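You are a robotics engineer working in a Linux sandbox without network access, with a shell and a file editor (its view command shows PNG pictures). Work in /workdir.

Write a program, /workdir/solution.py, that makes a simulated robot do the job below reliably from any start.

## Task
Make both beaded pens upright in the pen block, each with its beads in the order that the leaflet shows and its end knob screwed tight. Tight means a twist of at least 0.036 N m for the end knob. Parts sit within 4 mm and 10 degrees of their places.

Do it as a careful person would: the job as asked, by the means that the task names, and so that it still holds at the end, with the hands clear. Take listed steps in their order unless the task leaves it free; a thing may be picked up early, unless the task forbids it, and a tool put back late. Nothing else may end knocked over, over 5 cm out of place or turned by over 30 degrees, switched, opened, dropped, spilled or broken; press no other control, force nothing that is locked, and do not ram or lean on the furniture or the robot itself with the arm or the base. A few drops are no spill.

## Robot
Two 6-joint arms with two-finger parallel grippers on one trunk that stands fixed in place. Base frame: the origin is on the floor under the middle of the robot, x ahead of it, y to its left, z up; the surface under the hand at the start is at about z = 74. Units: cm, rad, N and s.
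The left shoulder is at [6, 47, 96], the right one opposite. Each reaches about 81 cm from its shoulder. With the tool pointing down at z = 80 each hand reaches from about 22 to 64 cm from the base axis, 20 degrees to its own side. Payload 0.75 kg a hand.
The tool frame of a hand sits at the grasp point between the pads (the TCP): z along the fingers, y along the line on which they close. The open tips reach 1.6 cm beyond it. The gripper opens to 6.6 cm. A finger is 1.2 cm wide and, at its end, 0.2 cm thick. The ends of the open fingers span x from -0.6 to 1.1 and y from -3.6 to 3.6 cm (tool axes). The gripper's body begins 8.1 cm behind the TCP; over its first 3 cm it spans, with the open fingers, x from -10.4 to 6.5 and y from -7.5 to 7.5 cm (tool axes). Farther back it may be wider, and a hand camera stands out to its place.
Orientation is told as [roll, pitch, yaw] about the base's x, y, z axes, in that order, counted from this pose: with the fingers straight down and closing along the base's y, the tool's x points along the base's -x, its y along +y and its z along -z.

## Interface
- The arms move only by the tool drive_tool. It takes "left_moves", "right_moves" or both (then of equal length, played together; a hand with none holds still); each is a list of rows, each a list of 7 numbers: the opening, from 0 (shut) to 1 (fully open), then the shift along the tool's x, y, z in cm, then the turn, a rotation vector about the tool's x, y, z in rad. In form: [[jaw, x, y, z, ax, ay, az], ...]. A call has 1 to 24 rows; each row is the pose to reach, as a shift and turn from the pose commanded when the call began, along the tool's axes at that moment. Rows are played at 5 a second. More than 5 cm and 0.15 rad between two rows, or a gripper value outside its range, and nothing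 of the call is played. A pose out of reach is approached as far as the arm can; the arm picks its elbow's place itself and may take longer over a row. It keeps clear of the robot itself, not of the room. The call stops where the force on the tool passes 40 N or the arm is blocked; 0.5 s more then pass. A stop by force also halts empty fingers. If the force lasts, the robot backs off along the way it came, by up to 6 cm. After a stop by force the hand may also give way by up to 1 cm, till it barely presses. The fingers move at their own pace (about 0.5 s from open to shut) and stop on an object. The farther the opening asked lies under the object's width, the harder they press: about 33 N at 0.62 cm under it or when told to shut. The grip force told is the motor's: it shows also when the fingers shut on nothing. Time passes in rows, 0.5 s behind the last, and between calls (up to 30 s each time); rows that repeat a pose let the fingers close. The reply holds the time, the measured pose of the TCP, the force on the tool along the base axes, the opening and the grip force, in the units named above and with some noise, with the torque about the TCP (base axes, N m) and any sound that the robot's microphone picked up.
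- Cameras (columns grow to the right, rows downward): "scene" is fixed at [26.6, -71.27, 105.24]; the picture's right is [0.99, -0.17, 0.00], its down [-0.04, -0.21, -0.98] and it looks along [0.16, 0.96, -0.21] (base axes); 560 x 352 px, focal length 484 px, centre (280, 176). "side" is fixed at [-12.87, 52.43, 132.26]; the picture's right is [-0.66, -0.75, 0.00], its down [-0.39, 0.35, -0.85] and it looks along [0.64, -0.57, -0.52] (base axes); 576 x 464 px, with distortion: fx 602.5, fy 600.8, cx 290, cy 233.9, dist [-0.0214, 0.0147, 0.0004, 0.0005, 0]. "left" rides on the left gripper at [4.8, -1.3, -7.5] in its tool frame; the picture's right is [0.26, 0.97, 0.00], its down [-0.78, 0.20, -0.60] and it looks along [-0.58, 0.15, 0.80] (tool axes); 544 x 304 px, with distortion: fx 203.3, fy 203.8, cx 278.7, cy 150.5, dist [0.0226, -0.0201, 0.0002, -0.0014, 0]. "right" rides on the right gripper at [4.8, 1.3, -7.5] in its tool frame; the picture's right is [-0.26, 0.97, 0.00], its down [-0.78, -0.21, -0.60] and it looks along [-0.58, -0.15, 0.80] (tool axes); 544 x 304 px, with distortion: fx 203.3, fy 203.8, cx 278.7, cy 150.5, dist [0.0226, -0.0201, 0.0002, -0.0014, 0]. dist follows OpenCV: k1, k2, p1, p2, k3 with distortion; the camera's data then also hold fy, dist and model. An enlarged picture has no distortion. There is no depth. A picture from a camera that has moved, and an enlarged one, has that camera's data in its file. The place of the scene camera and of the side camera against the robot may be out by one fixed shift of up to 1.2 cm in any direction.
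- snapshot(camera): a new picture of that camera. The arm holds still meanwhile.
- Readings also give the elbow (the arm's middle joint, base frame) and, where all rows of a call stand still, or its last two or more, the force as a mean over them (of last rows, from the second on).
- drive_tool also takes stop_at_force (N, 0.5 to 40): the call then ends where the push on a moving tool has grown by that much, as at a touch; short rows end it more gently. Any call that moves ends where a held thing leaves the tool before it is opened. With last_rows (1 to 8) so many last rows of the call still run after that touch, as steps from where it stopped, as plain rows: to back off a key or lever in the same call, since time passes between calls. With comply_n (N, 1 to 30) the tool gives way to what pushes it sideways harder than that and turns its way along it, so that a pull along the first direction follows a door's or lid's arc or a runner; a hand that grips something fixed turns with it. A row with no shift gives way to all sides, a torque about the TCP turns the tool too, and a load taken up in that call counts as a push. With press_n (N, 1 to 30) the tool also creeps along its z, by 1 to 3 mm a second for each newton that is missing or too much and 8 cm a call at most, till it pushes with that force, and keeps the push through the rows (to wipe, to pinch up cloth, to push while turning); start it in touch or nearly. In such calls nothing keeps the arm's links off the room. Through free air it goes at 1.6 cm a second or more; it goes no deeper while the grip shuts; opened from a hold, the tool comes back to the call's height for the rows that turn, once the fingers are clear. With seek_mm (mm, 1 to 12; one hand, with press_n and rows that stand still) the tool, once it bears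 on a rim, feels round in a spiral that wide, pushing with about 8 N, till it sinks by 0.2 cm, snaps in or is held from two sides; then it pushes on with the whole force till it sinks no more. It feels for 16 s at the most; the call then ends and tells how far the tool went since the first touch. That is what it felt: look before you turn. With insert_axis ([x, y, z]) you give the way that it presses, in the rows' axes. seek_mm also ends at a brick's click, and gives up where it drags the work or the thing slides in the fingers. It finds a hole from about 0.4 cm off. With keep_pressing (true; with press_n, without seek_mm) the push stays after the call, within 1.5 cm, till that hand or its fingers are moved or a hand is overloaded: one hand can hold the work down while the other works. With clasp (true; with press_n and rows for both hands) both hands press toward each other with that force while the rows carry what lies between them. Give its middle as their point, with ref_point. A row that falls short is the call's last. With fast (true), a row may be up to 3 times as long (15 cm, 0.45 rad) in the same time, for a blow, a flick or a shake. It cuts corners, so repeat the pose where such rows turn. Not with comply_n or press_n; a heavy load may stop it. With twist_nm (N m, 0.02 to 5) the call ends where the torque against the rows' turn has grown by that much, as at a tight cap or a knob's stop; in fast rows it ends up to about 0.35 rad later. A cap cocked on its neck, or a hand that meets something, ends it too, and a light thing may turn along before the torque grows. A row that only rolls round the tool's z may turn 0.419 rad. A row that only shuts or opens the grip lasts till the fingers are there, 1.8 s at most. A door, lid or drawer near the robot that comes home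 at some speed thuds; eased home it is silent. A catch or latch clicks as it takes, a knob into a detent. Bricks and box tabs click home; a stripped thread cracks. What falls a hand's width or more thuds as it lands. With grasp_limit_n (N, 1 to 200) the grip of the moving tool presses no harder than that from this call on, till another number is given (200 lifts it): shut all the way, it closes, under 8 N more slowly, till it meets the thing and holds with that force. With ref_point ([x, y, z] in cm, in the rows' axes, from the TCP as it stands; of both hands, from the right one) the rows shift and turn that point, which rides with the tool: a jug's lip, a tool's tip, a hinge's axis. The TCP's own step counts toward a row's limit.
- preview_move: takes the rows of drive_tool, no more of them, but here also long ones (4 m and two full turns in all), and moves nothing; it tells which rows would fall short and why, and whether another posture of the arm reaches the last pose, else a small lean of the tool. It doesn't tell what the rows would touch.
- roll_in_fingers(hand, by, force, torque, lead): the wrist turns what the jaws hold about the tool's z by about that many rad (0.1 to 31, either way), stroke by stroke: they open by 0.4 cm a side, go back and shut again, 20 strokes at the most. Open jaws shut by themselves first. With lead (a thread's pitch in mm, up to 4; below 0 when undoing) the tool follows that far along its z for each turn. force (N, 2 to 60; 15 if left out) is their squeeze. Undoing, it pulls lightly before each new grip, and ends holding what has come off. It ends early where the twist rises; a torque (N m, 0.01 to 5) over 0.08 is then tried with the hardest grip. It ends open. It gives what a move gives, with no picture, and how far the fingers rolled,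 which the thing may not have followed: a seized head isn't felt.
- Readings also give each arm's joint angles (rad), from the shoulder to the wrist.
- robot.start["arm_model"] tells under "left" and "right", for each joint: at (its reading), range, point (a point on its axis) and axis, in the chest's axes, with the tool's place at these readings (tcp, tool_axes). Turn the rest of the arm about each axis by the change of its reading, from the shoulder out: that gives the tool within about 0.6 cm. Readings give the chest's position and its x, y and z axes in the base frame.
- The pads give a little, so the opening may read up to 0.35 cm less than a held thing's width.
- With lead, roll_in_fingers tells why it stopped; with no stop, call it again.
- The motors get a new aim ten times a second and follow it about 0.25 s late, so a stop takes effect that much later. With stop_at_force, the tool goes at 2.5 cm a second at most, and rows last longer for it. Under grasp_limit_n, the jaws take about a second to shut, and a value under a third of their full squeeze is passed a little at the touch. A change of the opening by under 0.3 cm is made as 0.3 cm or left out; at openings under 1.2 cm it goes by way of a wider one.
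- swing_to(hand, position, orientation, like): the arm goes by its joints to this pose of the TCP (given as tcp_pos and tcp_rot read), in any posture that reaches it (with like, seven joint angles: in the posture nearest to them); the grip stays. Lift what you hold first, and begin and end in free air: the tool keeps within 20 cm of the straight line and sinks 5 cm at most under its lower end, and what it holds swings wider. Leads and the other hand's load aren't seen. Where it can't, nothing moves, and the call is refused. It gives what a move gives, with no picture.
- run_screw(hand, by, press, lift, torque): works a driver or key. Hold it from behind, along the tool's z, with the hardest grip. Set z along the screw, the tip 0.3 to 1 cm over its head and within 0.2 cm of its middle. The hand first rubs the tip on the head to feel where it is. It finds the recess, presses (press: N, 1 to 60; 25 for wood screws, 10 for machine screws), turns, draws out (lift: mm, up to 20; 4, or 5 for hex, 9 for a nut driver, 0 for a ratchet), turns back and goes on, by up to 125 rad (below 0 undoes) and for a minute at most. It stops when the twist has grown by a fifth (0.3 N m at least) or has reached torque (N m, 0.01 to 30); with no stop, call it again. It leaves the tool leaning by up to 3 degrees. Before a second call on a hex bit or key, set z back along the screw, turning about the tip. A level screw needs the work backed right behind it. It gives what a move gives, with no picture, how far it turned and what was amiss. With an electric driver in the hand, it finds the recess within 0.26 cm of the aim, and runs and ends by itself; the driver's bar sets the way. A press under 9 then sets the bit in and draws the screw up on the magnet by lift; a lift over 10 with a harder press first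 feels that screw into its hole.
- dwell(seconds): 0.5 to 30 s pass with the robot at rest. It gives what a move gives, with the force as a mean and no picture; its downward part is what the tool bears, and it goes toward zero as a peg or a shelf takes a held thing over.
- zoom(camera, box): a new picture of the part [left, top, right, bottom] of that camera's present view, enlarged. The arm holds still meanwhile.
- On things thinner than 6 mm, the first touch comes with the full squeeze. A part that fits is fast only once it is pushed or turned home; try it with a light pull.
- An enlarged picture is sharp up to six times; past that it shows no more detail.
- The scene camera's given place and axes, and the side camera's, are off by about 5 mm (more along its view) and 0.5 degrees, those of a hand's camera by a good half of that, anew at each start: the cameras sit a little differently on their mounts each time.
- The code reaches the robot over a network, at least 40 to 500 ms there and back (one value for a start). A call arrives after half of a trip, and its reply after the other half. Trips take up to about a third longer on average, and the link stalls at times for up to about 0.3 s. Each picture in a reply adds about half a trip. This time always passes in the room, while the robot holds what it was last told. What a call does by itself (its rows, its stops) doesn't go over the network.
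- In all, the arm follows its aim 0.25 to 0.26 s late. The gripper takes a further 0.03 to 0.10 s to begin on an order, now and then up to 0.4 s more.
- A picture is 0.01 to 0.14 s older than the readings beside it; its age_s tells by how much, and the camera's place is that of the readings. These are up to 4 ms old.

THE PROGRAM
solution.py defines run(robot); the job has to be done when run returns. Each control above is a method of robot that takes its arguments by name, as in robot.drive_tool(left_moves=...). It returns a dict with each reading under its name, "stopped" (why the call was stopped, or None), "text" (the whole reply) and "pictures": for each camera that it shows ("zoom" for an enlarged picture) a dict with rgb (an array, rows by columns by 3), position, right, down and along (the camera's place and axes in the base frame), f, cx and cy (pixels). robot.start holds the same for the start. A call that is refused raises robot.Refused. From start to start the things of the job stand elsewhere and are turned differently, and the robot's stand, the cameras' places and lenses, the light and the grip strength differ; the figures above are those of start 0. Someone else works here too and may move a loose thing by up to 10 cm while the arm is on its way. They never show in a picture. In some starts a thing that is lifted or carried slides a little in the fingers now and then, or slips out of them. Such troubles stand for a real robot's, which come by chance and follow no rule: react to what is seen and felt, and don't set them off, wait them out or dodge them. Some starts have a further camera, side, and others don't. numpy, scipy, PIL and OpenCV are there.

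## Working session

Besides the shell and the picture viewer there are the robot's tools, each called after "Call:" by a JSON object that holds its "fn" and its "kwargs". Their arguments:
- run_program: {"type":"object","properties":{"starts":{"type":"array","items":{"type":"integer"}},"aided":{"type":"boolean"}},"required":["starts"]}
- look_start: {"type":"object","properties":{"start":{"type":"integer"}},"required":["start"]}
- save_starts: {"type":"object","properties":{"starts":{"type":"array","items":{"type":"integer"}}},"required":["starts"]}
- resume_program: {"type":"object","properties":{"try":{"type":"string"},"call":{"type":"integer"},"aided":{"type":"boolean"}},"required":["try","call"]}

Start 0 reads:
time: 0.0
left_tcp_pos: [38.01, 31.0, 99.22]
left_tcp_rot: [0.005, 0.014, 0.0]
left_ft_force: [-0.5, -0.7, 0.3]
left_moment: [0.0, 0.03, 0.01]
left_width: 6.61
left_grip_force: 0.1
left_joint angles: [0.463, 0.03, 0.0, 1.765, 0.002, 1.363, 0.461]
left_elbow: [12.1, 43.92, 125.79]
right_tcp_pos: [34.95, -3.98, 96.21]
right_tcp_rot: [-0.014, 0.01, 0.007]
right_ft_force: [-0.2, 0.1, 0.7]
right_moment: [0.01, -0.04, -0.02]
right_width: 6.61
right_grip_force: 0.0
right_joint angles: [0.977, 0.616, 0.0, 0.983, 0.002, 1.56, 0.97]
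right_elbow: [18.42, -28.62, 117.0]
chest position: [0.01, 0.0, 96.0]
chest axes: [[1.0, 0.0004, 0.0], [-0.0004, 1.0, 0.0], [0.0, 0.0, 1.0]]
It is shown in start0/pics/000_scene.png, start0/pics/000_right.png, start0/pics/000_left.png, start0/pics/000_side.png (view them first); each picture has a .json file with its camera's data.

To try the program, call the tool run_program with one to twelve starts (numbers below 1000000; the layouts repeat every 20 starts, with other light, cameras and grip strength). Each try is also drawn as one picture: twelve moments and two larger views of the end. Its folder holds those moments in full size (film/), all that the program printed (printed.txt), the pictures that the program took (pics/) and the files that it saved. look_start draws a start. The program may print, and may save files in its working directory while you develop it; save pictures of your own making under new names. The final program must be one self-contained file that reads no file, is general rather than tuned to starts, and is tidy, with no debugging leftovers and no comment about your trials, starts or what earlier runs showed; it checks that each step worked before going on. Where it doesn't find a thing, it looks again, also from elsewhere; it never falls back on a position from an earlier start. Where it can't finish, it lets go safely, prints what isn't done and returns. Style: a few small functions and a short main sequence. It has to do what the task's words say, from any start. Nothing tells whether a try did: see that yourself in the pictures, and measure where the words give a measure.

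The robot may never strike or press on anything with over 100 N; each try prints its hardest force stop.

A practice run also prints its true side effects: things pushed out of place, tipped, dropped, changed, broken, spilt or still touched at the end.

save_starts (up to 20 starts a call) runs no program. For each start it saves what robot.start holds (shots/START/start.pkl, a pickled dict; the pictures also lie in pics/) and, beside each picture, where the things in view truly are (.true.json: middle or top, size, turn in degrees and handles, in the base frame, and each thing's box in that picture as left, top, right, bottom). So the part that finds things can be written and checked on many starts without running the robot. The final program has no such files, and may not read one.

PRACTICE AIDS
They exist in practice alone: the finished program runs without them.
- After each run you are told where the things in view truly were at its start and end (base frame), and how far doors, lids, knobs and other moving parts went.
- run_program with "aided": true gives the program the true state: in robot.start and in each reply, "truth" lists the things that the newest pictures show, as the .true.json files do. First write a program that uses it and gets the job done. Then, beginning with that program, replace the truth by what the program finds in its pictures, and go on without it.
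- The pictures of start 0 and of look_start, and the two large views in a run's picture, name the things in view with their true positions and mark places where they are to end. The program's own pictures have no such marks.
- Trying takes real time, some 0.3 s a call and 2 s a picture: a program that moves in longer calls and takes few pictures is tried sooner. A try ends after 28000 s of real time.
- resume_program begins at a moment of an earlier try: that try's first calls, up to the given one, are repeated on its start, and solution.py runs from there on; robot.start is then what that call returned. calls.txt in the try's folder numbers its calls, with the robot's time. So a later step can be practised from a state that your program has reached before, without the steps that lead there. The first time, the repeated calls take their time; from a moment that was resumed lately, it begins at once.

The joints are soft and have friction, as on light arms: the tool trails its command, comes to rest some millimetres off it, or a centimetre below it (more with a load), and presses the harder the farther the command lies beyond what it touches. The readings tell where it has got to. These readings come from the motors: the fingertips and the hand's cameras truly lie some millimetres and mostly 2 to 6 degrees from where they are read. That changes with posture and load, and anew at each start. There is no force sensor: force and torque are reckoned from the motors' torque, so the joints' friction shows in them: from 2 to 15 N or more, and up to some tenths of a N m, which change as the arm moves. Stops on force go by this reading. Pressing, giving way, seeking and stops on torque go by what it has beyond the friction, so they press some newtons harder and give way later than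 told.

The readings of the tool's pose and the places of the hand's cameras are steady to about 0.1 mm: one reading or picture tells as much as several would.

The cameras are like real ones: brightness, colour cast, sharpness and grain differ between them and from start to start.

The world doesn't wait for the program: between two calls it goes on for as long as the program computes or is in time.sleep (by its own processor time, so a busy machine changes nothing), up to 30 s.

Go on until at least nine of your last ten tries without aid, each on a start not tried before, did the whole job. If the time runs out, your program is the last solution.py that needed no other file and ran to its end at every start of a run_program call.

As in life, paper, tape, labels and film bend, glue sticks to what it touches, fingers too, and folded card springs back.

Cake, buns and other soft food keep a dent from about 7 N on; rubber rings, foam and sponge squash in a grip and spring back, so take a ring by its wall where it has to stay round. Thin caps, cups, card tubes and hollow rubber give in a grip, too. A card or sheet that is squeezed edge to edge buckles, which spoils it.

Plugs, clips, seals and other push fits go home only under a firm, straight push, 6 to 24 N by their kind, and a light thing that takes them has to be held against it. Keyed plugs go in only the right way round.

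```bash
cd /workdir; ls -laR . | head -50; cat start0/pics/*.json; nproc; free -g; python3 -V
```

```text
.:
total 16
drwxr-xr-x  4 agent agent 4096 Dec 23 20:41 .
drwxr-xr-x 22 root  root  4096 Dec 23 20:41 ..
drwxr-xr-x  2 agent agent 4096 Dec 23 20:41 pics
drwxr-xr-x  3 agent agent 4096 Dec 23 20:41 start0

./pics:
total 8
drwxr-xr-x 2 agent agent 4096 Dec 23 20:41 .
drwxr-xr-x 4 agent agent 4096 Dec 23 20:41 ..

./start0:
total 12
drwxr-xr-x 3 agent agent 4096 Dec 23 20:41 .
drwxr-xr-x 4 agent agent 4096 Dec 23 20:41 ..
drwxr-xr-x 2 agent agent 4096 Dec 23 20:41 pics

./start0/pics:
total 1192
drwxr-xr-x 2 agent agent   4096 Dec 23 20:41 .
drwxr-xr-x 3 agent agent   4096 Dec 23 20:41 ..
-rw-r--r-- 1 agent agent    272 Jan  1  1970 000_left.json
-rw-r--r-- 1 agent agent 224229 Jan  1  1970 000_left.png
-rw-r--r-- 1 agent agent    275 Jan  1  1970 000_right.json
-rw-r--r-- 1 agent agent 260740 Jan  1  1970 000_right.png
-rw-r--r-- 1 agent agent    195 Jan  1  1970 000_scene.json
-rw-r--r-- 1 agent agent 275359 Jan  1  1970 000_scene.png
-rw-r--r-- 1 agent agent    275 Jan  1  1970 000_side.json
-rw-r--r-- 1 agent agent 429194 Jan  1  1970 000_side.png
{"position": [33.2, 29.79, 106.56], "right": [-0.256, 0.9666, 0.0102], "down": [0.7835, 0.2013, 0.588], "along": [0.5663, 0.1585, -0.8088], "f": 203.3, "cx": 278.7, "cy": 150.5, "fy": 203.8, "dist": [0.0226, -0.0201, 0.0002, -0.0014, 0], "model": "radial", "age_s": 0.034}{"position": [30.23, -2.6, 103.6], "right": [0.2482, 0.9686, -0.0148], "down": [0.7833, -0.1917, 0.5913], "along": [0.5699, -0.1583, -0.8064], "f": 203.3, "cx": 278.7, "cy": 150.5, "fy": 203.8, "dist": [0.0226, -0.0201, 0.0002, -0.0014, 0], "model": "radial", "age_s": 0.014}{"position": [26.6, -71.27, 105.24], "right": [0.9858, -0.1679, 0.0], "down": [-0.0351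, -0.2063, -0.9779], "along": [0.1642, 0.964, -0.2093], "f": 483.6, "cx": 280.0, "cy": 176.0, "age_s": 0.022}{"position": [-12.87, 52.43, 132.26], "right": [-0.6645, -0.7473, 0.0], "down": [-0.389, 0.3458, -0.8539], "along": [0.6381, -0.5674, -0.5205], "f": 602.5, "cx": 290.0, "cy": 233.9, "fy": 600.8, "dist": [-0.0214, 0.0147, 0.0004, 0.0005, 0], "model": "radial", "age_s": 0.022}2
               total        used        free      shared  buff/cache   available
Mem:               3           0           3           0           0           3
Swap:              0           0           0
Python 3.13.15
```

View /workdir/start0/pics/000_scene.png

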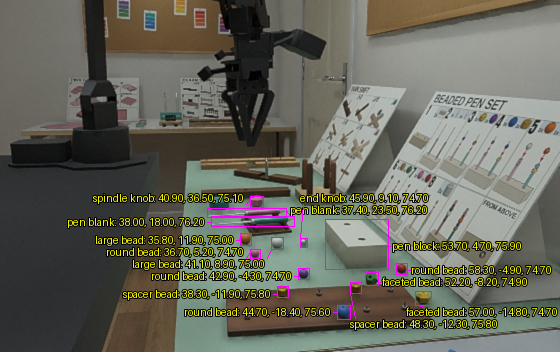

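View /workdir/start0/pics/000_right.png

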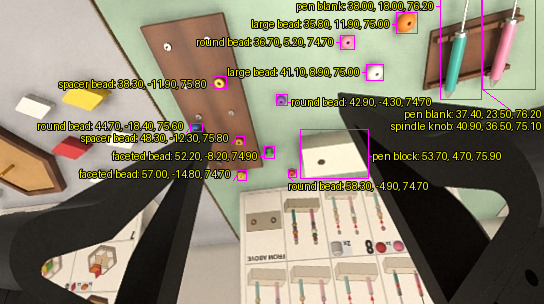

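View /workdir/start0/pics/000_left.png

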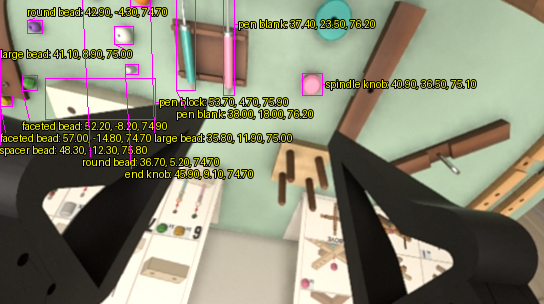

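View /workdir/start0/pics/000_side.png

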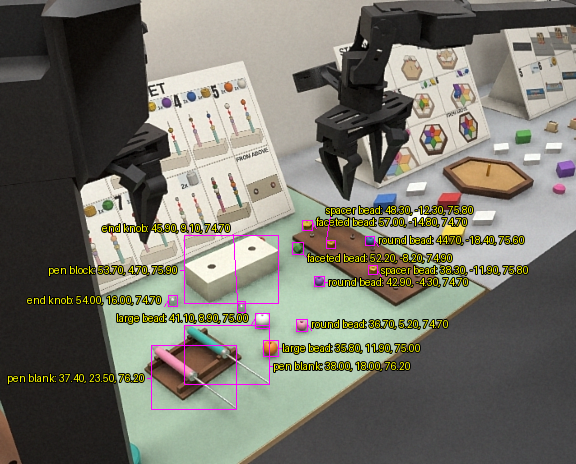

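Call:
{"fn": "save_starts", "kwargs": {"starts": [0,1,2,3,4,5,6,7,8,9,10,11,12,13,14,15,16,17,18,19]}}

```text
shots/0: start.pkl, pics/000_scene.true.json, pics/000_right.true.json, pics/000_left.true.json, pics/000_side.true.json
shots/1: start.pkl, pics/000_scene.true.json, pics/000_right.true.json, pics/000_left.true.json, pics/000_side.true.json
shots/2: start.pkl, pics/000_scene.true.json, pics/000_right.true.json, pics/000_left.true.json, pics/000_side.true.json
shots/3: start.pkl, pics/000_scene.true.json, pics/000_right.true.json, pics/000_left.true.json, pics/000_side.true.json
shots/4: start.pkl, pics/000_scene.true.json, pics/000_right.true.json, pics/000_left.true.json, pics/000_side.true.json
shots/5: start.pkl, pics/000_scene.true.json, pics/000_right.true.json, pics/000_left.true.json, pics/000_side.true.json
shots/6: start.pkl, pics/000_scene.true.json, pics/000_right.true.json, pics/000_left.true.json, pics/000_side.true.json
shots/7: start.pkl, pics/000_scene.true.json, pics/000_right.true.json, pics/000_left.true.json, pics/000_side.true.json
shots/8: start.pkl, pics/000_scene.true.json, pics/000_right.true.json, pics/000_left.true.json, pics/000_side.true.json
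shots/9: start.pkl, pics/000_scene.true.json, pics/000_right.true.json, pics/000_left.true.json, pics/000_side.true.json
shots/10: start.pkl, pics/000_scene.true.json, pics/000_right.true.json, pics/000_left.true.json, pics/000_side.true.json
shots/11: start.pkl, pics/000_scene.true.json, pics/000_right.true.json, pics/000_left.true.json, pics/000_side.true.json
shots/12: start.pkl, pics/000_scene.true.json, pics/000_right.true.json, pics/000_left.true.json, pics/000_side.true.json
shots/13: start.pkl, pics/000_scene.true.json, pics/000_right.true.json, pics/000_left.true.json, pics/000_side.true.json
shots/14: start.pkl, pics/000_scene.true.json, pics/000_right.true.json, pics/000_left.true.json, pics/000_side.true.json
shots/15: start.pkl, pics/000_scene.true.json, pics/000_right.true.json, pics/000_left.true.json, pics/000_side.true.json
shots/16: start.pkl, pics/000_scene.true.json, pics/000_right.true.json, pics/000_left.true.json, pics/000_side.true.json
shots/17: start.pkl, pics/000_scene.true.json, pics/000_right.true.json, pics/000_left.true.json, pics/000_side.true.json
shots/18: start.pkl, pics/000_scene.true.json, pics/000_right.true.json, pics/000_left.true.json, pics/000_side.true.json
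shots/19: start.pkl, pics/000_scene.true.json, pics/000_right.true.json, pics/000_left.true.json, pics/000_side.true.json
```

```bash
cd /workdir; ls -R shots/0; cat shots/0/pics/000_scene.true.json; echo; cat shots/0/pics/000_side.true.json; python3 -c "
import pickle
s=pickle.load(open('shots/0/start.pkl','rb'))
for k,v in s.items():
    if k=='pictures':
        for c,p in v.items(): print(c,{a:(b if a!='rgb' else b.shape) for a,b in p.items()})
    else: print(k,repr(v))
"; pip list 2>/dev/null
```

```text
shots/0:
pics
start.pkl

shots/0/pics:
000_left.json
000_left.png
000_left.true.json
000_right.json
000_right.png
000_right.true.json
000_scene.json
000_scene.png
000_scene.true.json
000_side.json
000_side.png
000_side.true.json
{"time_s": 0.0, "things": [{"name": "pen block", "centre": [53.7, 4.7, 75.9], "size": [14.0, 6.6, 3.8], "yaw": 89.0, "tilt": 0, "foot_top_z": [74.0, 77.8], "box": [325, 219, 388, 269]}, {"name": "round bead", "centre": [42.9, -4.3, 74.7], "size": [1.7, 1.7, 1.4], "yaw": -89.0, "tilt": 0, "foot_top_z": [74.0, 75.4], "box": [298, 268, 309, 279]}, {"name": "spacer bead", "centre": [38.3, -11.9, 75.8], "size": [1.5, 1.5, 1.0], "yaw": -93.0, "tilt": 0, "foot_top_z": [75.3, 76.3], "box": [277, 286, 288, 297]}, {"name": "large bead", "centre": [41.1, 8.9, 75.0], "size": [2.2, 2.2, 1.9], "yaw": 41.0, "tilt": 0, "foot_top_z": [74.0, 75.9], "box": [271, 237, 283, 249]}, {"name": "faceted bead", "centre": [52.2, -8.2, 74.9], "size": [1.7, 2.0, 1.5], "yaw": 163.0, "tilt": 133, "foot_top_z": [73.4, 76.3], "box": [365, 272, 378, 285]}, {"name": "round bead", "centre": [58.3, -4.9, 74.7], "size": [1.7, 1.7, 1.4], "yaw": -77.0, "tilt": 0, "foot_top_z": [74.0, 75.4], "box": [396, 263, 407, 274]}, {"name": "pen blank", "centre": [37.4, 23.5, 76.2], "size":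 [1.2, 1.2, 16.3], "yaw": -84.0, "tilt": 90, "foot_top_z": [75.4, 77.0], "box": [207, 208, 286, 217]}, {"name": "faceted bead", "centre": [57.0, -14.8, 74.7], "size": [1.7, 2.0, 1.5], "yaw": 14.0, "tilt": 0, "foot_top_z": [74.0, 75.5], "box": [415, 291, 431, 305]}, {"name": "round bead", "centre": [44.7, -18.4, 75.6], "size": [1.7, 1.7, 1.4], "yaw": 156.0, "tilt": 0, "foot_top_z": [74.9, 76.3], "box": [337, 305, 350, 319]}, {"name": "large bead", "centre": [35.8, 11.9, 75.0], "size": [2.2, 2.2, 1.9], "yaw": -59.0, "tilt": 0, "foot_top_z": [74.0, 75.9], "box": [240, 233, 251, 245]}, {"name": "spacer bead", "centre": [48.3, -12.3, 75.8], "size": [1.5, 1.5, 1.0], "yaw": -93.0, "tilt": 0, "foot_top_z": [75.3, 76.3], "box": [350, 282, 361, 293]}, {"name": "round bead", "centre": [36.7, 5.2, 74.7], "size": [1.7, 1.7, 1.4], "yaw": -139.0, "tilt": 0, "foot_top_z": [74.0, 75.4], "box": [250, 249, 260, 258]}, {"name": "pen blank", "centre": [38.0, 18.0, 76.2], "size": [1.2, 1.2, 16.3], "yaw": -84.0, "tilt": 90, "foot_top_z": [75.4, 77.0], "box": [211, 216, 294, 226]}, {"name": "end knob", "centre": [54.0, 16.0, 74.7], "size": [1.3, 1.3, 1.4], "yaw": 14.0, "tilt": 0, "foot_top_z": [74.0, 75.4]}, {"name": "end knob", "centre": [45.9, 9.1, 74.7], "size": [1.3, 1.3, 1.4], "yaw": -143.0, "tilt": 0, "foot_top_z": [74.0, 75.4], "box": [300, 238, 307, 247]}, {"name": "spindle knob", "centre": [40.9, 36.5, 75.1], "size": [3.1, 3.1, 2.2], "yaw": -90.0, "tilt": 0, "foot_top_z": [74.0, 76.2], "box": [250, 196, 263, 207]}]}
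{"time_s": 0.0, "things": [{"name": "pen block", "centre": [53.7, 4.7, 75.9], "size": [14.0, 6.6, 3.8], "yaw": 89.0, "tilt": 0, "foot_top_z": [74.0, 77.8], "box": [184, 235, 278, 303]}, {"name": "round bead", "centre": [42.9, -4.3, 74.7], "size": [1.7, 1.7, 1.4], "yaw": -89.0, "tilt": 0, "foot_top_z": [74.0, 75.4], "box": [314, 276, 324, 286]}, {"name": "spacer bead", "centre": [38.3, -11.9, 75.8], "size": [1.5, 1.5, 1.0], "yaw": -93.0, "tilt": 0, "foot_top_z": [75.3, 76.3], "box": [368, 265, 377, 274]}, {"name": "large bead", "centre": [41.1, 8.9, 75.0], "size": [2.2, 2.2, 1.9], "yaw": 41.0, "tilt": 0, "foot_top_z": [74.0, 75.9], "box": [255, 313, 269, 328]}, {"name": "faceted bead", "centre": [52.2, -8.2, 74.9], "size": [1.7, 2.0, 1.5], "yaw": 163.0, "tilt": 133, "foot_top_z": [73.4, 76.3], "box": [292, 242, 303, 254]}, {"name": "round bead", "centre": [58.3, -4.9, 74.7], "size": [1.7, 1.7, 1.4], "yaw": -77.0, "tilt": 0, "foot_top_z": [74.0, 75.4]}, {"name": "pen blank", "centre": [37.4, 23.5, 76.2], "size": [1.2, 1.2, 16.3], "yaw": -84.0, "tilt": 90, "foot_top_z": [75.4, 77.0], "box": [151, 345, 236, 409]}, {"name": "faceted bead", "centre": [57.0, -14.8, 74.7], "size": [1.7, 2.0, 1.5], "yaw": 14.0, "tilt": 0, "foot_top_z": [74.0, 75.5], "box": [302, 220, 312, 230]}, {"name": "round bead", "centre": [44.7, -18.4, 75.6], "size": [1.7, 1.7, 1.4], "yaw": 156.0, "tilt": 0, "foot_top_z": [74.9, 76.3], "box": [365, 236, 374, 245]}, {"name": "large bead", "centre": [35.8, 11.9, 75.0], "size": [2.2, 2.2, 1.9], "yaw": -59.0, "tilt": 0, "foot_top_z": [74.0, 75.9], "box": [263, 340, 278, 356]}, {"name": "spacer bead", "centre": [48.3, -12.3, 75.8], "size": [1.5, 1.5, 1.0], "yaw": -93.0, "tilt": 0, "foot_top_z": [75.3, 76.3], "box": [326, 240, 335, 248]}, {"name": "round bead", "centre":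 [36.7, 5.2, 74.7], "size": [1.7, 1.7, 1.4], "yaw": -139.0, "tilt": 0, "foot_top_z": [74.0, 75.4], "box": [296, 319, 307, 331]}, {"name": "pen blank", "centre": [38.0, 18.0, 76.2], "size": [1.2, 1.2, 16.3], "yaw": -84.0, "tilt": 90, "foot_top_z": [75.4, 77.0], "box": [184, 325, 269, 384]}, {"name": "end knob", "centre": [54.0, 16.0, 74.7], "size": [1.3, 1.3, 1.4], "yaw": 14.0, "tilt": 0, "foot_top_z": [74.0, 75.4], "box": [168, 295, 177, 306]}, {"name": "end knob", "centre": [45.9, 9.1, 74.7], "size": [1.3, 1.3, 1.4], "yaw": -143.0, "tilt": 0, "foot_top_z": [74.0, 75.4], "box": [237, 301, 245, 312]}, {"name": "spindle knob", "centre": [40.9, 36.5, 75.1], "size": [3.1, 3.1, 2.2], "yaw": -90.0, "tilt": 0, "foot_top_z": [74.0, 76.2]}]}stopped None
text 'time: 0.0\nleft_tcp_pos: [38.01, 31.0, 99.22]\nleft_tcp_rot: [0.005, 0.014, 0.0]\nleft_ft_force: [-0.5, -0.7, 0.3]\nleft_moment: [0.0, 0.03, 0.01]\nleft_width: 6.61\nleft_grip_force: 0.1\nleft_joint angles: [0.463, 0.03, 0.0, 1.765, 0.002, 1.363, 0.461]\nleft_elbow: [12.1, 43.92, 125.79]\nright_tcp_pos: [34.95, -3.98, 96.21]\nright_tcp_rot: [-0.014, 0.01, 0.007]\nright_ft_force: [-0.2, 0.1, 0.7]\nright_moment: [0.01, -0.04, -0.02]\nright_width: 6.61\nright_grip_force: 0.0\nright_joint angles: [0.977, 0.616, 0.0, 0.983, 0.002, 1.56, 0.97]\nright_elbow: [18.42, -28.62, 117.0]\nchest position: [0.01, 0.0, 96.0]\nchest axes: [[1.0, 0.0004, 0.0], [-0.0004, 1.0, 0.0], [0.0, 0.0, 1.0]]'
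time 0.0
left_tcp_pos [38.01, 31.0, 99.22]
left_tcp_rot [0.005, 0.014, 0.0]
left_ft_force [-0.5, -0.7, 0.3]
left_moment [0.0, 0.03, 0.01]
left_width 6.61
left_grip_force 0.1
left_joint angles [0.463, 0.03, 0.0, 1.765, 0.002, 1.363, 0.461]
left_elbow [12.1, 43.92, 125.79]
right_tcp_pos [34.95, -3.98, 96.21]
right_tcp_rot [-0.014, 0.01, 0.007]
right_ft_force [-0.2, 0.1, 0.7]
right_moment [0.01, -0.04, -0.02]
right_width 6.61
right_grip_force 0.0
right_joint angles [0.977, 0.616, 0.0, 0.983, 0.002, 1.56, 0.97]
right_elbow [18.42, -28.62, 117.0]
chest position [0.01, 0.0, 96.0]
chest axes [[1.0, 0.0004, 0.0], [-0.0004, 1.0, 0.0], [0.0, 0.0, 1.0]]
scene {'position': array([ 26.6 , -71.27, 105.24]), 'right': array([ 0.9858, -0.1679,  0.    ]), 'down': array([-0.0351, -0.2063, -0.9779]), 'along': array([ 0.1642,  0.964 , -0.2093]), 'f': 483.6, 'cx': 280.0, 'cy': 176.0, 'age_s': 0.022, 'rgb': (352, 560, 3)}
right {'position': array([ 30.23,  -2.6 , 103.6 ]), 'right': array([ 0.2482,  0.9686, -0.0148]), 'down': array([ 0.7833, -0.1917,  0.5913]), 'along': array([ 0.5699, -0.1583, -0.8064]), 'f': 203.3, 'cx': 278.7, 'cy': 150.5, 'fy': 203.8, 'dist': array([ 0.0226, -0.0201,  0.0002, -0.0014,  0.    ]), 'model': 'radial', 'age_s': 0.014, 'rgb': (304, 544, 3)}
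left {'position': array([ 33.2 ,  29.79, 106.56]), 'right': array([-0.256 ,  0.9666,  0.0102]), 'down': array([0.7835, 0.2013, 0.588 ]), 'along': array([ 0.5663,  0.1585, -0.8088]), 'f': 203.3, 'cx': 278.7, 'cy': 150.5, 'fy': 203.8, 'dist': array([ 0.0226, -0.0201,  0.0002, -0.0014,  0.    ]), 'model': 'radial', 'age_s': 0.034, 'rgb': (304, 544, 3)}
side {'position': array([-12.87,  52.43, 132.26]), 'right': array([-0.6645, -0.7473,  0.    ]), 'down': array([-0.389 ,  0.3458, -0.8539]), 'along': array([ 0.6381, -0.5674, -0.5205]), 'f': 602.5, 'cx': 290.0, 'cy': 233.9, 'fy': 600.8, 'dist': array([-0.0214,  0.0147,  0.0004,  0.0005,  0.    ]), 'model': 'radial', 'age_s': 0.022, 'rgb': (464, 576, 3)}
arm_model {'left': {'at': [0.46321, 0.02985, 0.0, 1.76383, 0.00122, 1.36328, 0.46112], 'range': [[-3.05433, 3.05433], [-1.81514, 1.22173], [0.0, 0.0], [0.03491, 3.10669], [-3.05433, 3.05433], [-1.8326, 2.19911], [-3.05433, 3.05433]], 'point': [[6.0, 47.0, -4.8], [6.0, 47.0, 0.0], [6.0, 47.0, 0.0], [12.12, 43.94, 29.81], [29.58, 35.23, 25.39], [38.3, 30.87, 23.18], [38.15, 30.93, 12.71]], 'axis': [[0.0, 0.0, -1.0], [0.4468, 0.8946, 0.0], [0.0, 0.0, 0.0], [0.4468, 0.8946, 0.0], [-0.8725, 0.4357, 0.2209], [0.4465, 0.8948, -0.0012], [0.0141, -0.0057, 0.9999]], 'slides': [False, False, False, False, False, False, False], 'tcp': [38.03, 30.98, 3.21], 'tool_axes': [[-0.9999, 0.001, 0.0133], [0.0011, 1.0, 0.0057], [-0.0133, 0.0057, -0.9999]]}, 'right': {'at': [0.97791, 0.61628, 0.0, 0.98262, 0.00157, 1.56067, 0.9704], 'range': [[-3.05433, 3.05433], [-1.81514, 1.22173], [0.0, 0.0], [0.03491, 3.10669], [-3.05433, 3.05433], [-1.8326, 2.19911], [-3.05433, 3.05433]], 'point': [[6.0, -47.0, -4.81], [6.0, -47.0, 0.0], [6.0, -47.0, 0.0], [18.4, -28.59, 21.04], [29.57, -12.01, 20.48], [35.16, -3.72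, 20.2], [35.04, -3.87, 9.73]], 'axis': [[0.0, 0.0, 1.0], [-0.8294, 0.5587, 0.0], [0.0, 0.0, 0.0], [-0.8294, 0.5587, 0.0], [0.5585, 0.829, -0.028], [-0.8293, 0.5587, 0.0016], [-0.0113, -0.014, -0.9998]], 'slides': [False, False, False, False, False, False, False], 'tcp': [34.94, -4.0, 0.23], 'tool_axes': [[-0.9999, -0.0066, 0.0106], [-0.0068, 0.9999, -0.0139], [-0.0105, -0.014, -0.9998]]}}
```

```bash
cd /workdir; python3 - <<'E'
import pickle,json,numpy as np
from PIL import Image
for i in range(20):
    s=pickle.load(open(f'shots/{i}/start.pkl','rb'))
    print('==',i,list(s['pictures']),s['left_tcp_pos'],s['right_tcp_pos'],s['chest position'], s['chest axes'][0], s['pictures']['scene']['position'], s['pictures']['scene']['f'],s['pictures']['scene']['rgb'].shape,s['pictures']['left']['rgb'].shape,s['pictures']['left']['f'])
    seen={}
    for c in s['pictures']:
        t=json.load(open(f'shots/{i}/pics/000_{c}.true.json'))
        for th in t['things']:
            seen[(th['name'],tuple(th['centre']))]=th
    for k,th in sorted(seen.items()):
        print('   ',th['name'],th['centre'],th['size'],th['yaw'],th['tilt'],th['foot_top_z'], {a:b for a,b in th.items() if a not in('name','centre','size','yaw','tilt','foot_top_z','box')} or '')
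    if i==3: break
E
python3 -c "
import numpy,scipy,cv2,PIL;print(numpy.__version__,scipy.__version__,cv2.__version__,PIL.__version__)"; python3 -c "import matplotlib"; python3 -c "import torch"; python3 -c "import sklearn"; which gcc g++
```

```text
== 0 ['scene', 'right', 'left', 'side'] [38.01, 31.0, 99.22] [34.95, -3.98, 96.21] [0.01, 0.0, 96.0] [1.0, 0.0004, 0.0] [ 26.6  -71.27 105.24] 483.6 (352, 560, 3) (304, 544, 3) 203.3
    end knob [45.9, 9.1, 74.7] [1.3, 1.3, 1.4] -143.0 0 [74.0, 75.4] 
    end knob [54.0, 16.0, 74.7] [1.3, 1.3, 1.4] 14.0 0 [74.0, 75.4] 
    faceted bead [52.2, -8.2, 74.9] [1.7, 2.0, 1.5] 163.0 133 [73.4, 76.3] 
    faceted bead [57.0, -14.8, 74.7] [1.7, 2.0, 1.5] 14.0 0 [74.0, 75.5] 
    large bead [35.8, 11.9, 75.0] [2.2, 2.2, 1.9] -59.0 0 [74.0, 75.9] 
    large bead [41.1, 8.9, 75.0] [2.2, 2.2, 1.9] 41.0 0 [74.0, 75.9] 
    pen blank [37.4, 23.5, 76.2] [1.2, 1.2, 16.3] -84.0 90 [75.4, 77.0] 
    pen blank [38.0, 18.0, 76.2] [1.2, 1.2, 16.3] -84.0 90 [75.4, 77.0] 
    pen block [53.7, 4.7, 75.9] [14.0, 6.6, 3.8] 89.0 0 [74.0, 77.8] 
    round bead [36.7, 5.2, 74.7] [1.7, 1.7, 1.4] -139.0 0 [74.0, 75.4] 
    round bead [42.9, -4.3, 74.7] [1.7, 1.7, 1.4] -89.0 0 [74.0, 75.4] 
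    round bead [44.7, -18.4, 75.6] [1.7, 1.7, 1.4] 156.0 0 [74.9, 76.3] 
    round bead [58.3, -4.9, 74.7] [1.7, 1.7, 1.4] -77.0 0 [74.0, 75.4] 
    spacer bead [38.3, -11.9, 75.8] [1.5, 1.5, 1.0] -93.0 0 [75.3, 76.3] 
    spacer bead [48.3, -12.3, 75.8] [1.5, 1.5, 1.0] -93.0 0 [75.3, 76.3] 
    spindle knob [40.9, 36.5, 75.1] [3.1, 3.1, 2.2] -90.0 0 [74.0, 76.2] 
== 1 ['scene', 'right', 'left', 'side'] [25.98, 12.83, 107.66] [32.78, -13.08, 105.33] [-0.01, -0.0, 96.0] [1.0, 0.0004, 0.0] [ 17.82  10.94 172.24] 467.9 (352, 560, 3) (304, 544, 3) 203.3
    bead board [45.9, -20.0, 74.9] [10.4, 25.0, 1.9] -90.0 0 [74.0, 75.9] 
    end knob [30.8, -10.9, 74.7] [1.3, 1.3, 1.4] -61.0 0 [74.0, 75.4] 
    end knob [35.3, -1.7, 74.7] [1.3, 1.3, 1.4] 40.0 0 [74.0, 75.4] 
    faceted bead [57.6, -8.7, 74.7] [1.7, 2.0, 1.5] -86.0 0 [74.0, 75.5] 
    faceted bead [58.2, -4.6, 74.7] [1.7, 2.0, 1.5] 36.0 0 [74.0, 75.5] 
    large bead [38.1, -7.5, 75.0] [2.2, 2.2, 1.9] -3.0 0 [74.0, 75.9] 
    large bead [62.0, -18.5, 75.0] [2.2, 2.2, 1.9] -34.0 98 [73.5, 76.5] 
    pen blank [42.1, 21.0, 76.2] [1.2, 1.2, 16.3] -84.0 90 [75.4, 77.0] 
    pen blank [42.7, 15.5, 76.2] [1.2, 1.2, 16.3] -84.0 90 [75.4, 77.0] 
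    pen block [49.6, -1.6, 75.9] [14.0, 6.6, 3.8] -84.0 0 [74.0, 77.8] 
    round bead [28.5, -23.0, 74.7] [1.7, 1.7, 1.4] -114.0 0 [74.0, 75.4] 
    round bead [35.5, -23.1, 76.0] [1.7, 1.7, 1.4] 95.0 5 [75.2, 76.8] 
    round bead [41.9, -14.0, 74.8] [1.7, 1.7, 1.4] 128.0 55 [73.5, 76.1] 
    round bead [63.7, -25.9, 74.7] [1.7, 1.7, 1.4] -79.0 0 [74.0, 75.4] 
    spacer bead [40.9, -17.4, 75.8] [1.5, 1.5, 1.0] -90.0 0 [75.3, 76.3] 
    spacer bead [50.9, -17.4, 75.8] [1.5, 1.5, 1.0] -90.0 0 [75.3, 76.3] 
== 2 ['scene', 'right', 'left', 'side'] [32.39, 14.05, 104.34] [33.2, -11.86, 101.07] [-0.0, 0.0, 95.98] [1.0, 0.0, 0.0] [ 18.73  65.34 131.77] 462.1 (352, 560, 3) (304, 544, 3) 203.3
    end knob [31.1, 0.5, 74.7] [1.3, 1.3, 1.4] -120.0 0 [74.0, 75.4] 
    end knob [48.5, -1.2, 74.7] [1.3, 1.3, 1.4] -89.0 0 [74.0, 75.4] 
    faceted bead [47.6, -8.3, 74.7] [1.7, 2.0, 1.5] 13.0 0 [74.0, 75.5] 
    faceted bead [53.1, -26.9, 74.7] [1.7, 2.0, 1.5] 128.0 0 [74.0, 75.5] 
    large bead [31.9, -16.3, 75.0] [2.2, 2.2, 1.9] -21.0 0 [74.0, 75.9] 
    large bead [41.3, -10.5, 75.0] [2.2, 2.2, 1.9] 71.0 0 [74.0, 75.9] 
    pen blank [34.6, 13.5, 76.2] [1.2, 1.2, 16.3] -104.0 90 [75.4, 77.0] 
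    pen blank [36.0, 18.9, 76.2] [1.2, 1.2, 16.3] -104.0 90 [75.4, 77.0] 
    pen block [56.5, 3.9, 75.9] [14.0, 6.6, 3.8] 102.0 0 [74.0, 77.8] 
    pen rest [38.4, 15.5, 75.0] [10.4, 8.0, 2.1] -104.0 0 [74.0, 76.1] 
    round bead [31.0, -27.0, 74.7] [1.7, 1.7, 1.4] 79.0 0 [74.0, 75.4] 
    round bead [42.9, 3.2, 74.7] [1.7, 1.7, 1.4] 156.0 0 [74.0, 75.4] 
    round bead [56.4, -12.6, 74.7] [1.7, 1.7, 1.4] -101.0 0 [74.0, 75.4] 
    round bead [61.0, -21.8, 74.7] [1.7, 1.7, 1.4] 127.0 0 [74.0, 75.4] 
    spacer bead [40.9, -17.4, 75.8] [1.5, 1.5, 1.0] -90.0 0 [75.3, 76.3] 
    spacer bead [50.9, -17.4, 75.8] [1.5, 1.5, 1.0] -90.0 0 [75.3, 76.3] 
== 3 ['scene', 'right', 'left', 'side'] [30.4, 17.94, 107.63] [28.15, -6.07, 104.74] [0.0, 0.01, 95.99] [1.0, 0.0, 0.0] [ 48.18  18.54 167.49] 434.3 (352, 560, 3) (304, 544, 3) 203.3
    end knob [39.5, 11.6, 74.7] [1.3, 1.3, 1.4] -43.0 0 [74.0, 75.4] 
    end knob [45.5, 9.5, 74.7] [1.3, 1.3, 1.4] -99.0 0 [74.0, 75.4] 
    faceted bead [31.2, -15.0, 74.7] [1.7, 2.0, 1.5] 178.0 0 [74.0, 75.5] 
    faceted bead [60.6, -7.6, 74.7] [1.7, 2.0, 1.5] 85.0 0 [74.0, 75.5] 
    large bead [35.5, -5.0, 75.0] [2.2, 2.2, 1.9] 174.0 0 [74.0, 75.9] 
    large bead [44.4, -23.7, 75.0] [2.2, 2.2, 1.9] -170.0 127 [73.3, 76.7] 
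    pen blank [36.8, 18.3, 76.2] [1.2, 1.2, 16.3] -101.0 90 [75.4, 77.0] 
    pen blank [37.9, 23.8, 76.2] [1.2, 1.2, 16.3] -101.0 90 [75.4, 77.0] 
    pen block [55.8, 15.2, 75.9] [14.0, 6.6, 3.8] -89.0 0 [74.0, 77.8] 
    pen rest [40.4, 20.4, 75.0] [10.4, 8.0, 2.1] -101.0 0 [74.0, 76.1] 
    round bead [31.7, -6.4, 74.7] [1.7, 1.7, 1.4] -152.0 0 [74.0, 75.4] 
    round bead [48.5, 3.0, 74.7] [1.7, 1.7, 1.4] 118.0 0 [74.0, 75.4] 
    round bead [52.1, -2.1, 74.7] [1.7, 1.7, 1.4] 12.0 0 [74.0, 75.4] 
    round bead [54.3, 3.1, 74.7] [1.7, 1.7, 1.4] 118.0 0 [74.0, 75.4] 
    spacer bead [40.9, -12.4, 75.8] [1.5, 1.5, 1.0] -90.0 0 [75.3, 76.3] 
    spacer bead [50.9, -12.4, 75.8] [1.5, 1.5, 1.0] -90.0 0 [75.3, 76.3] 
2.3.5 1.16.1 4.12.0 12.3.0Traceback (most recent call last):
  File "<string>", line 1, in <module>
    import matplotlib
ModuleNotFoundError: No module named 'matplotlib'
Traceback (most recent call last):
  File "<string>", line 1, in <module>
    import torch
ModuleNotFoundError: No module named 'torch'
Traceback (most recent call last):
  File "<string>", line 1, in <module>
    import sklearn
ModuleNotFoundError: No module named 'sklearn'
which: no gcc in (/usr/local/sbin:/usr/local/bin:/usr/sbin:/usr/bin:/sbin:/bin)
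which: no g++ in (/usr/local/sbin:/usr/local/bin:/usr/sbin:/usr/bin:/sbin:/bin)
```

```bash
cd /workdir; mkdir -p v; python3 - <<'E'
import pickle,json,numpy as np
from PIL import Image
for part in range(2):
    W=Image.new('RGB',(560*3,352*4))
    for j in range(10):
        i=part*10+j
        s=pickle.load(open(f'shots/{i}/start.pkl','rb'))
        im=Image.fromarray(s['pictures']['scene']['rgb']).resize((560,352))
        W.paste(im,((j%3)*560,(j//3)*352))
    W.save(f'v/scenes{part}.png')
E
```

```text
(no output)
```

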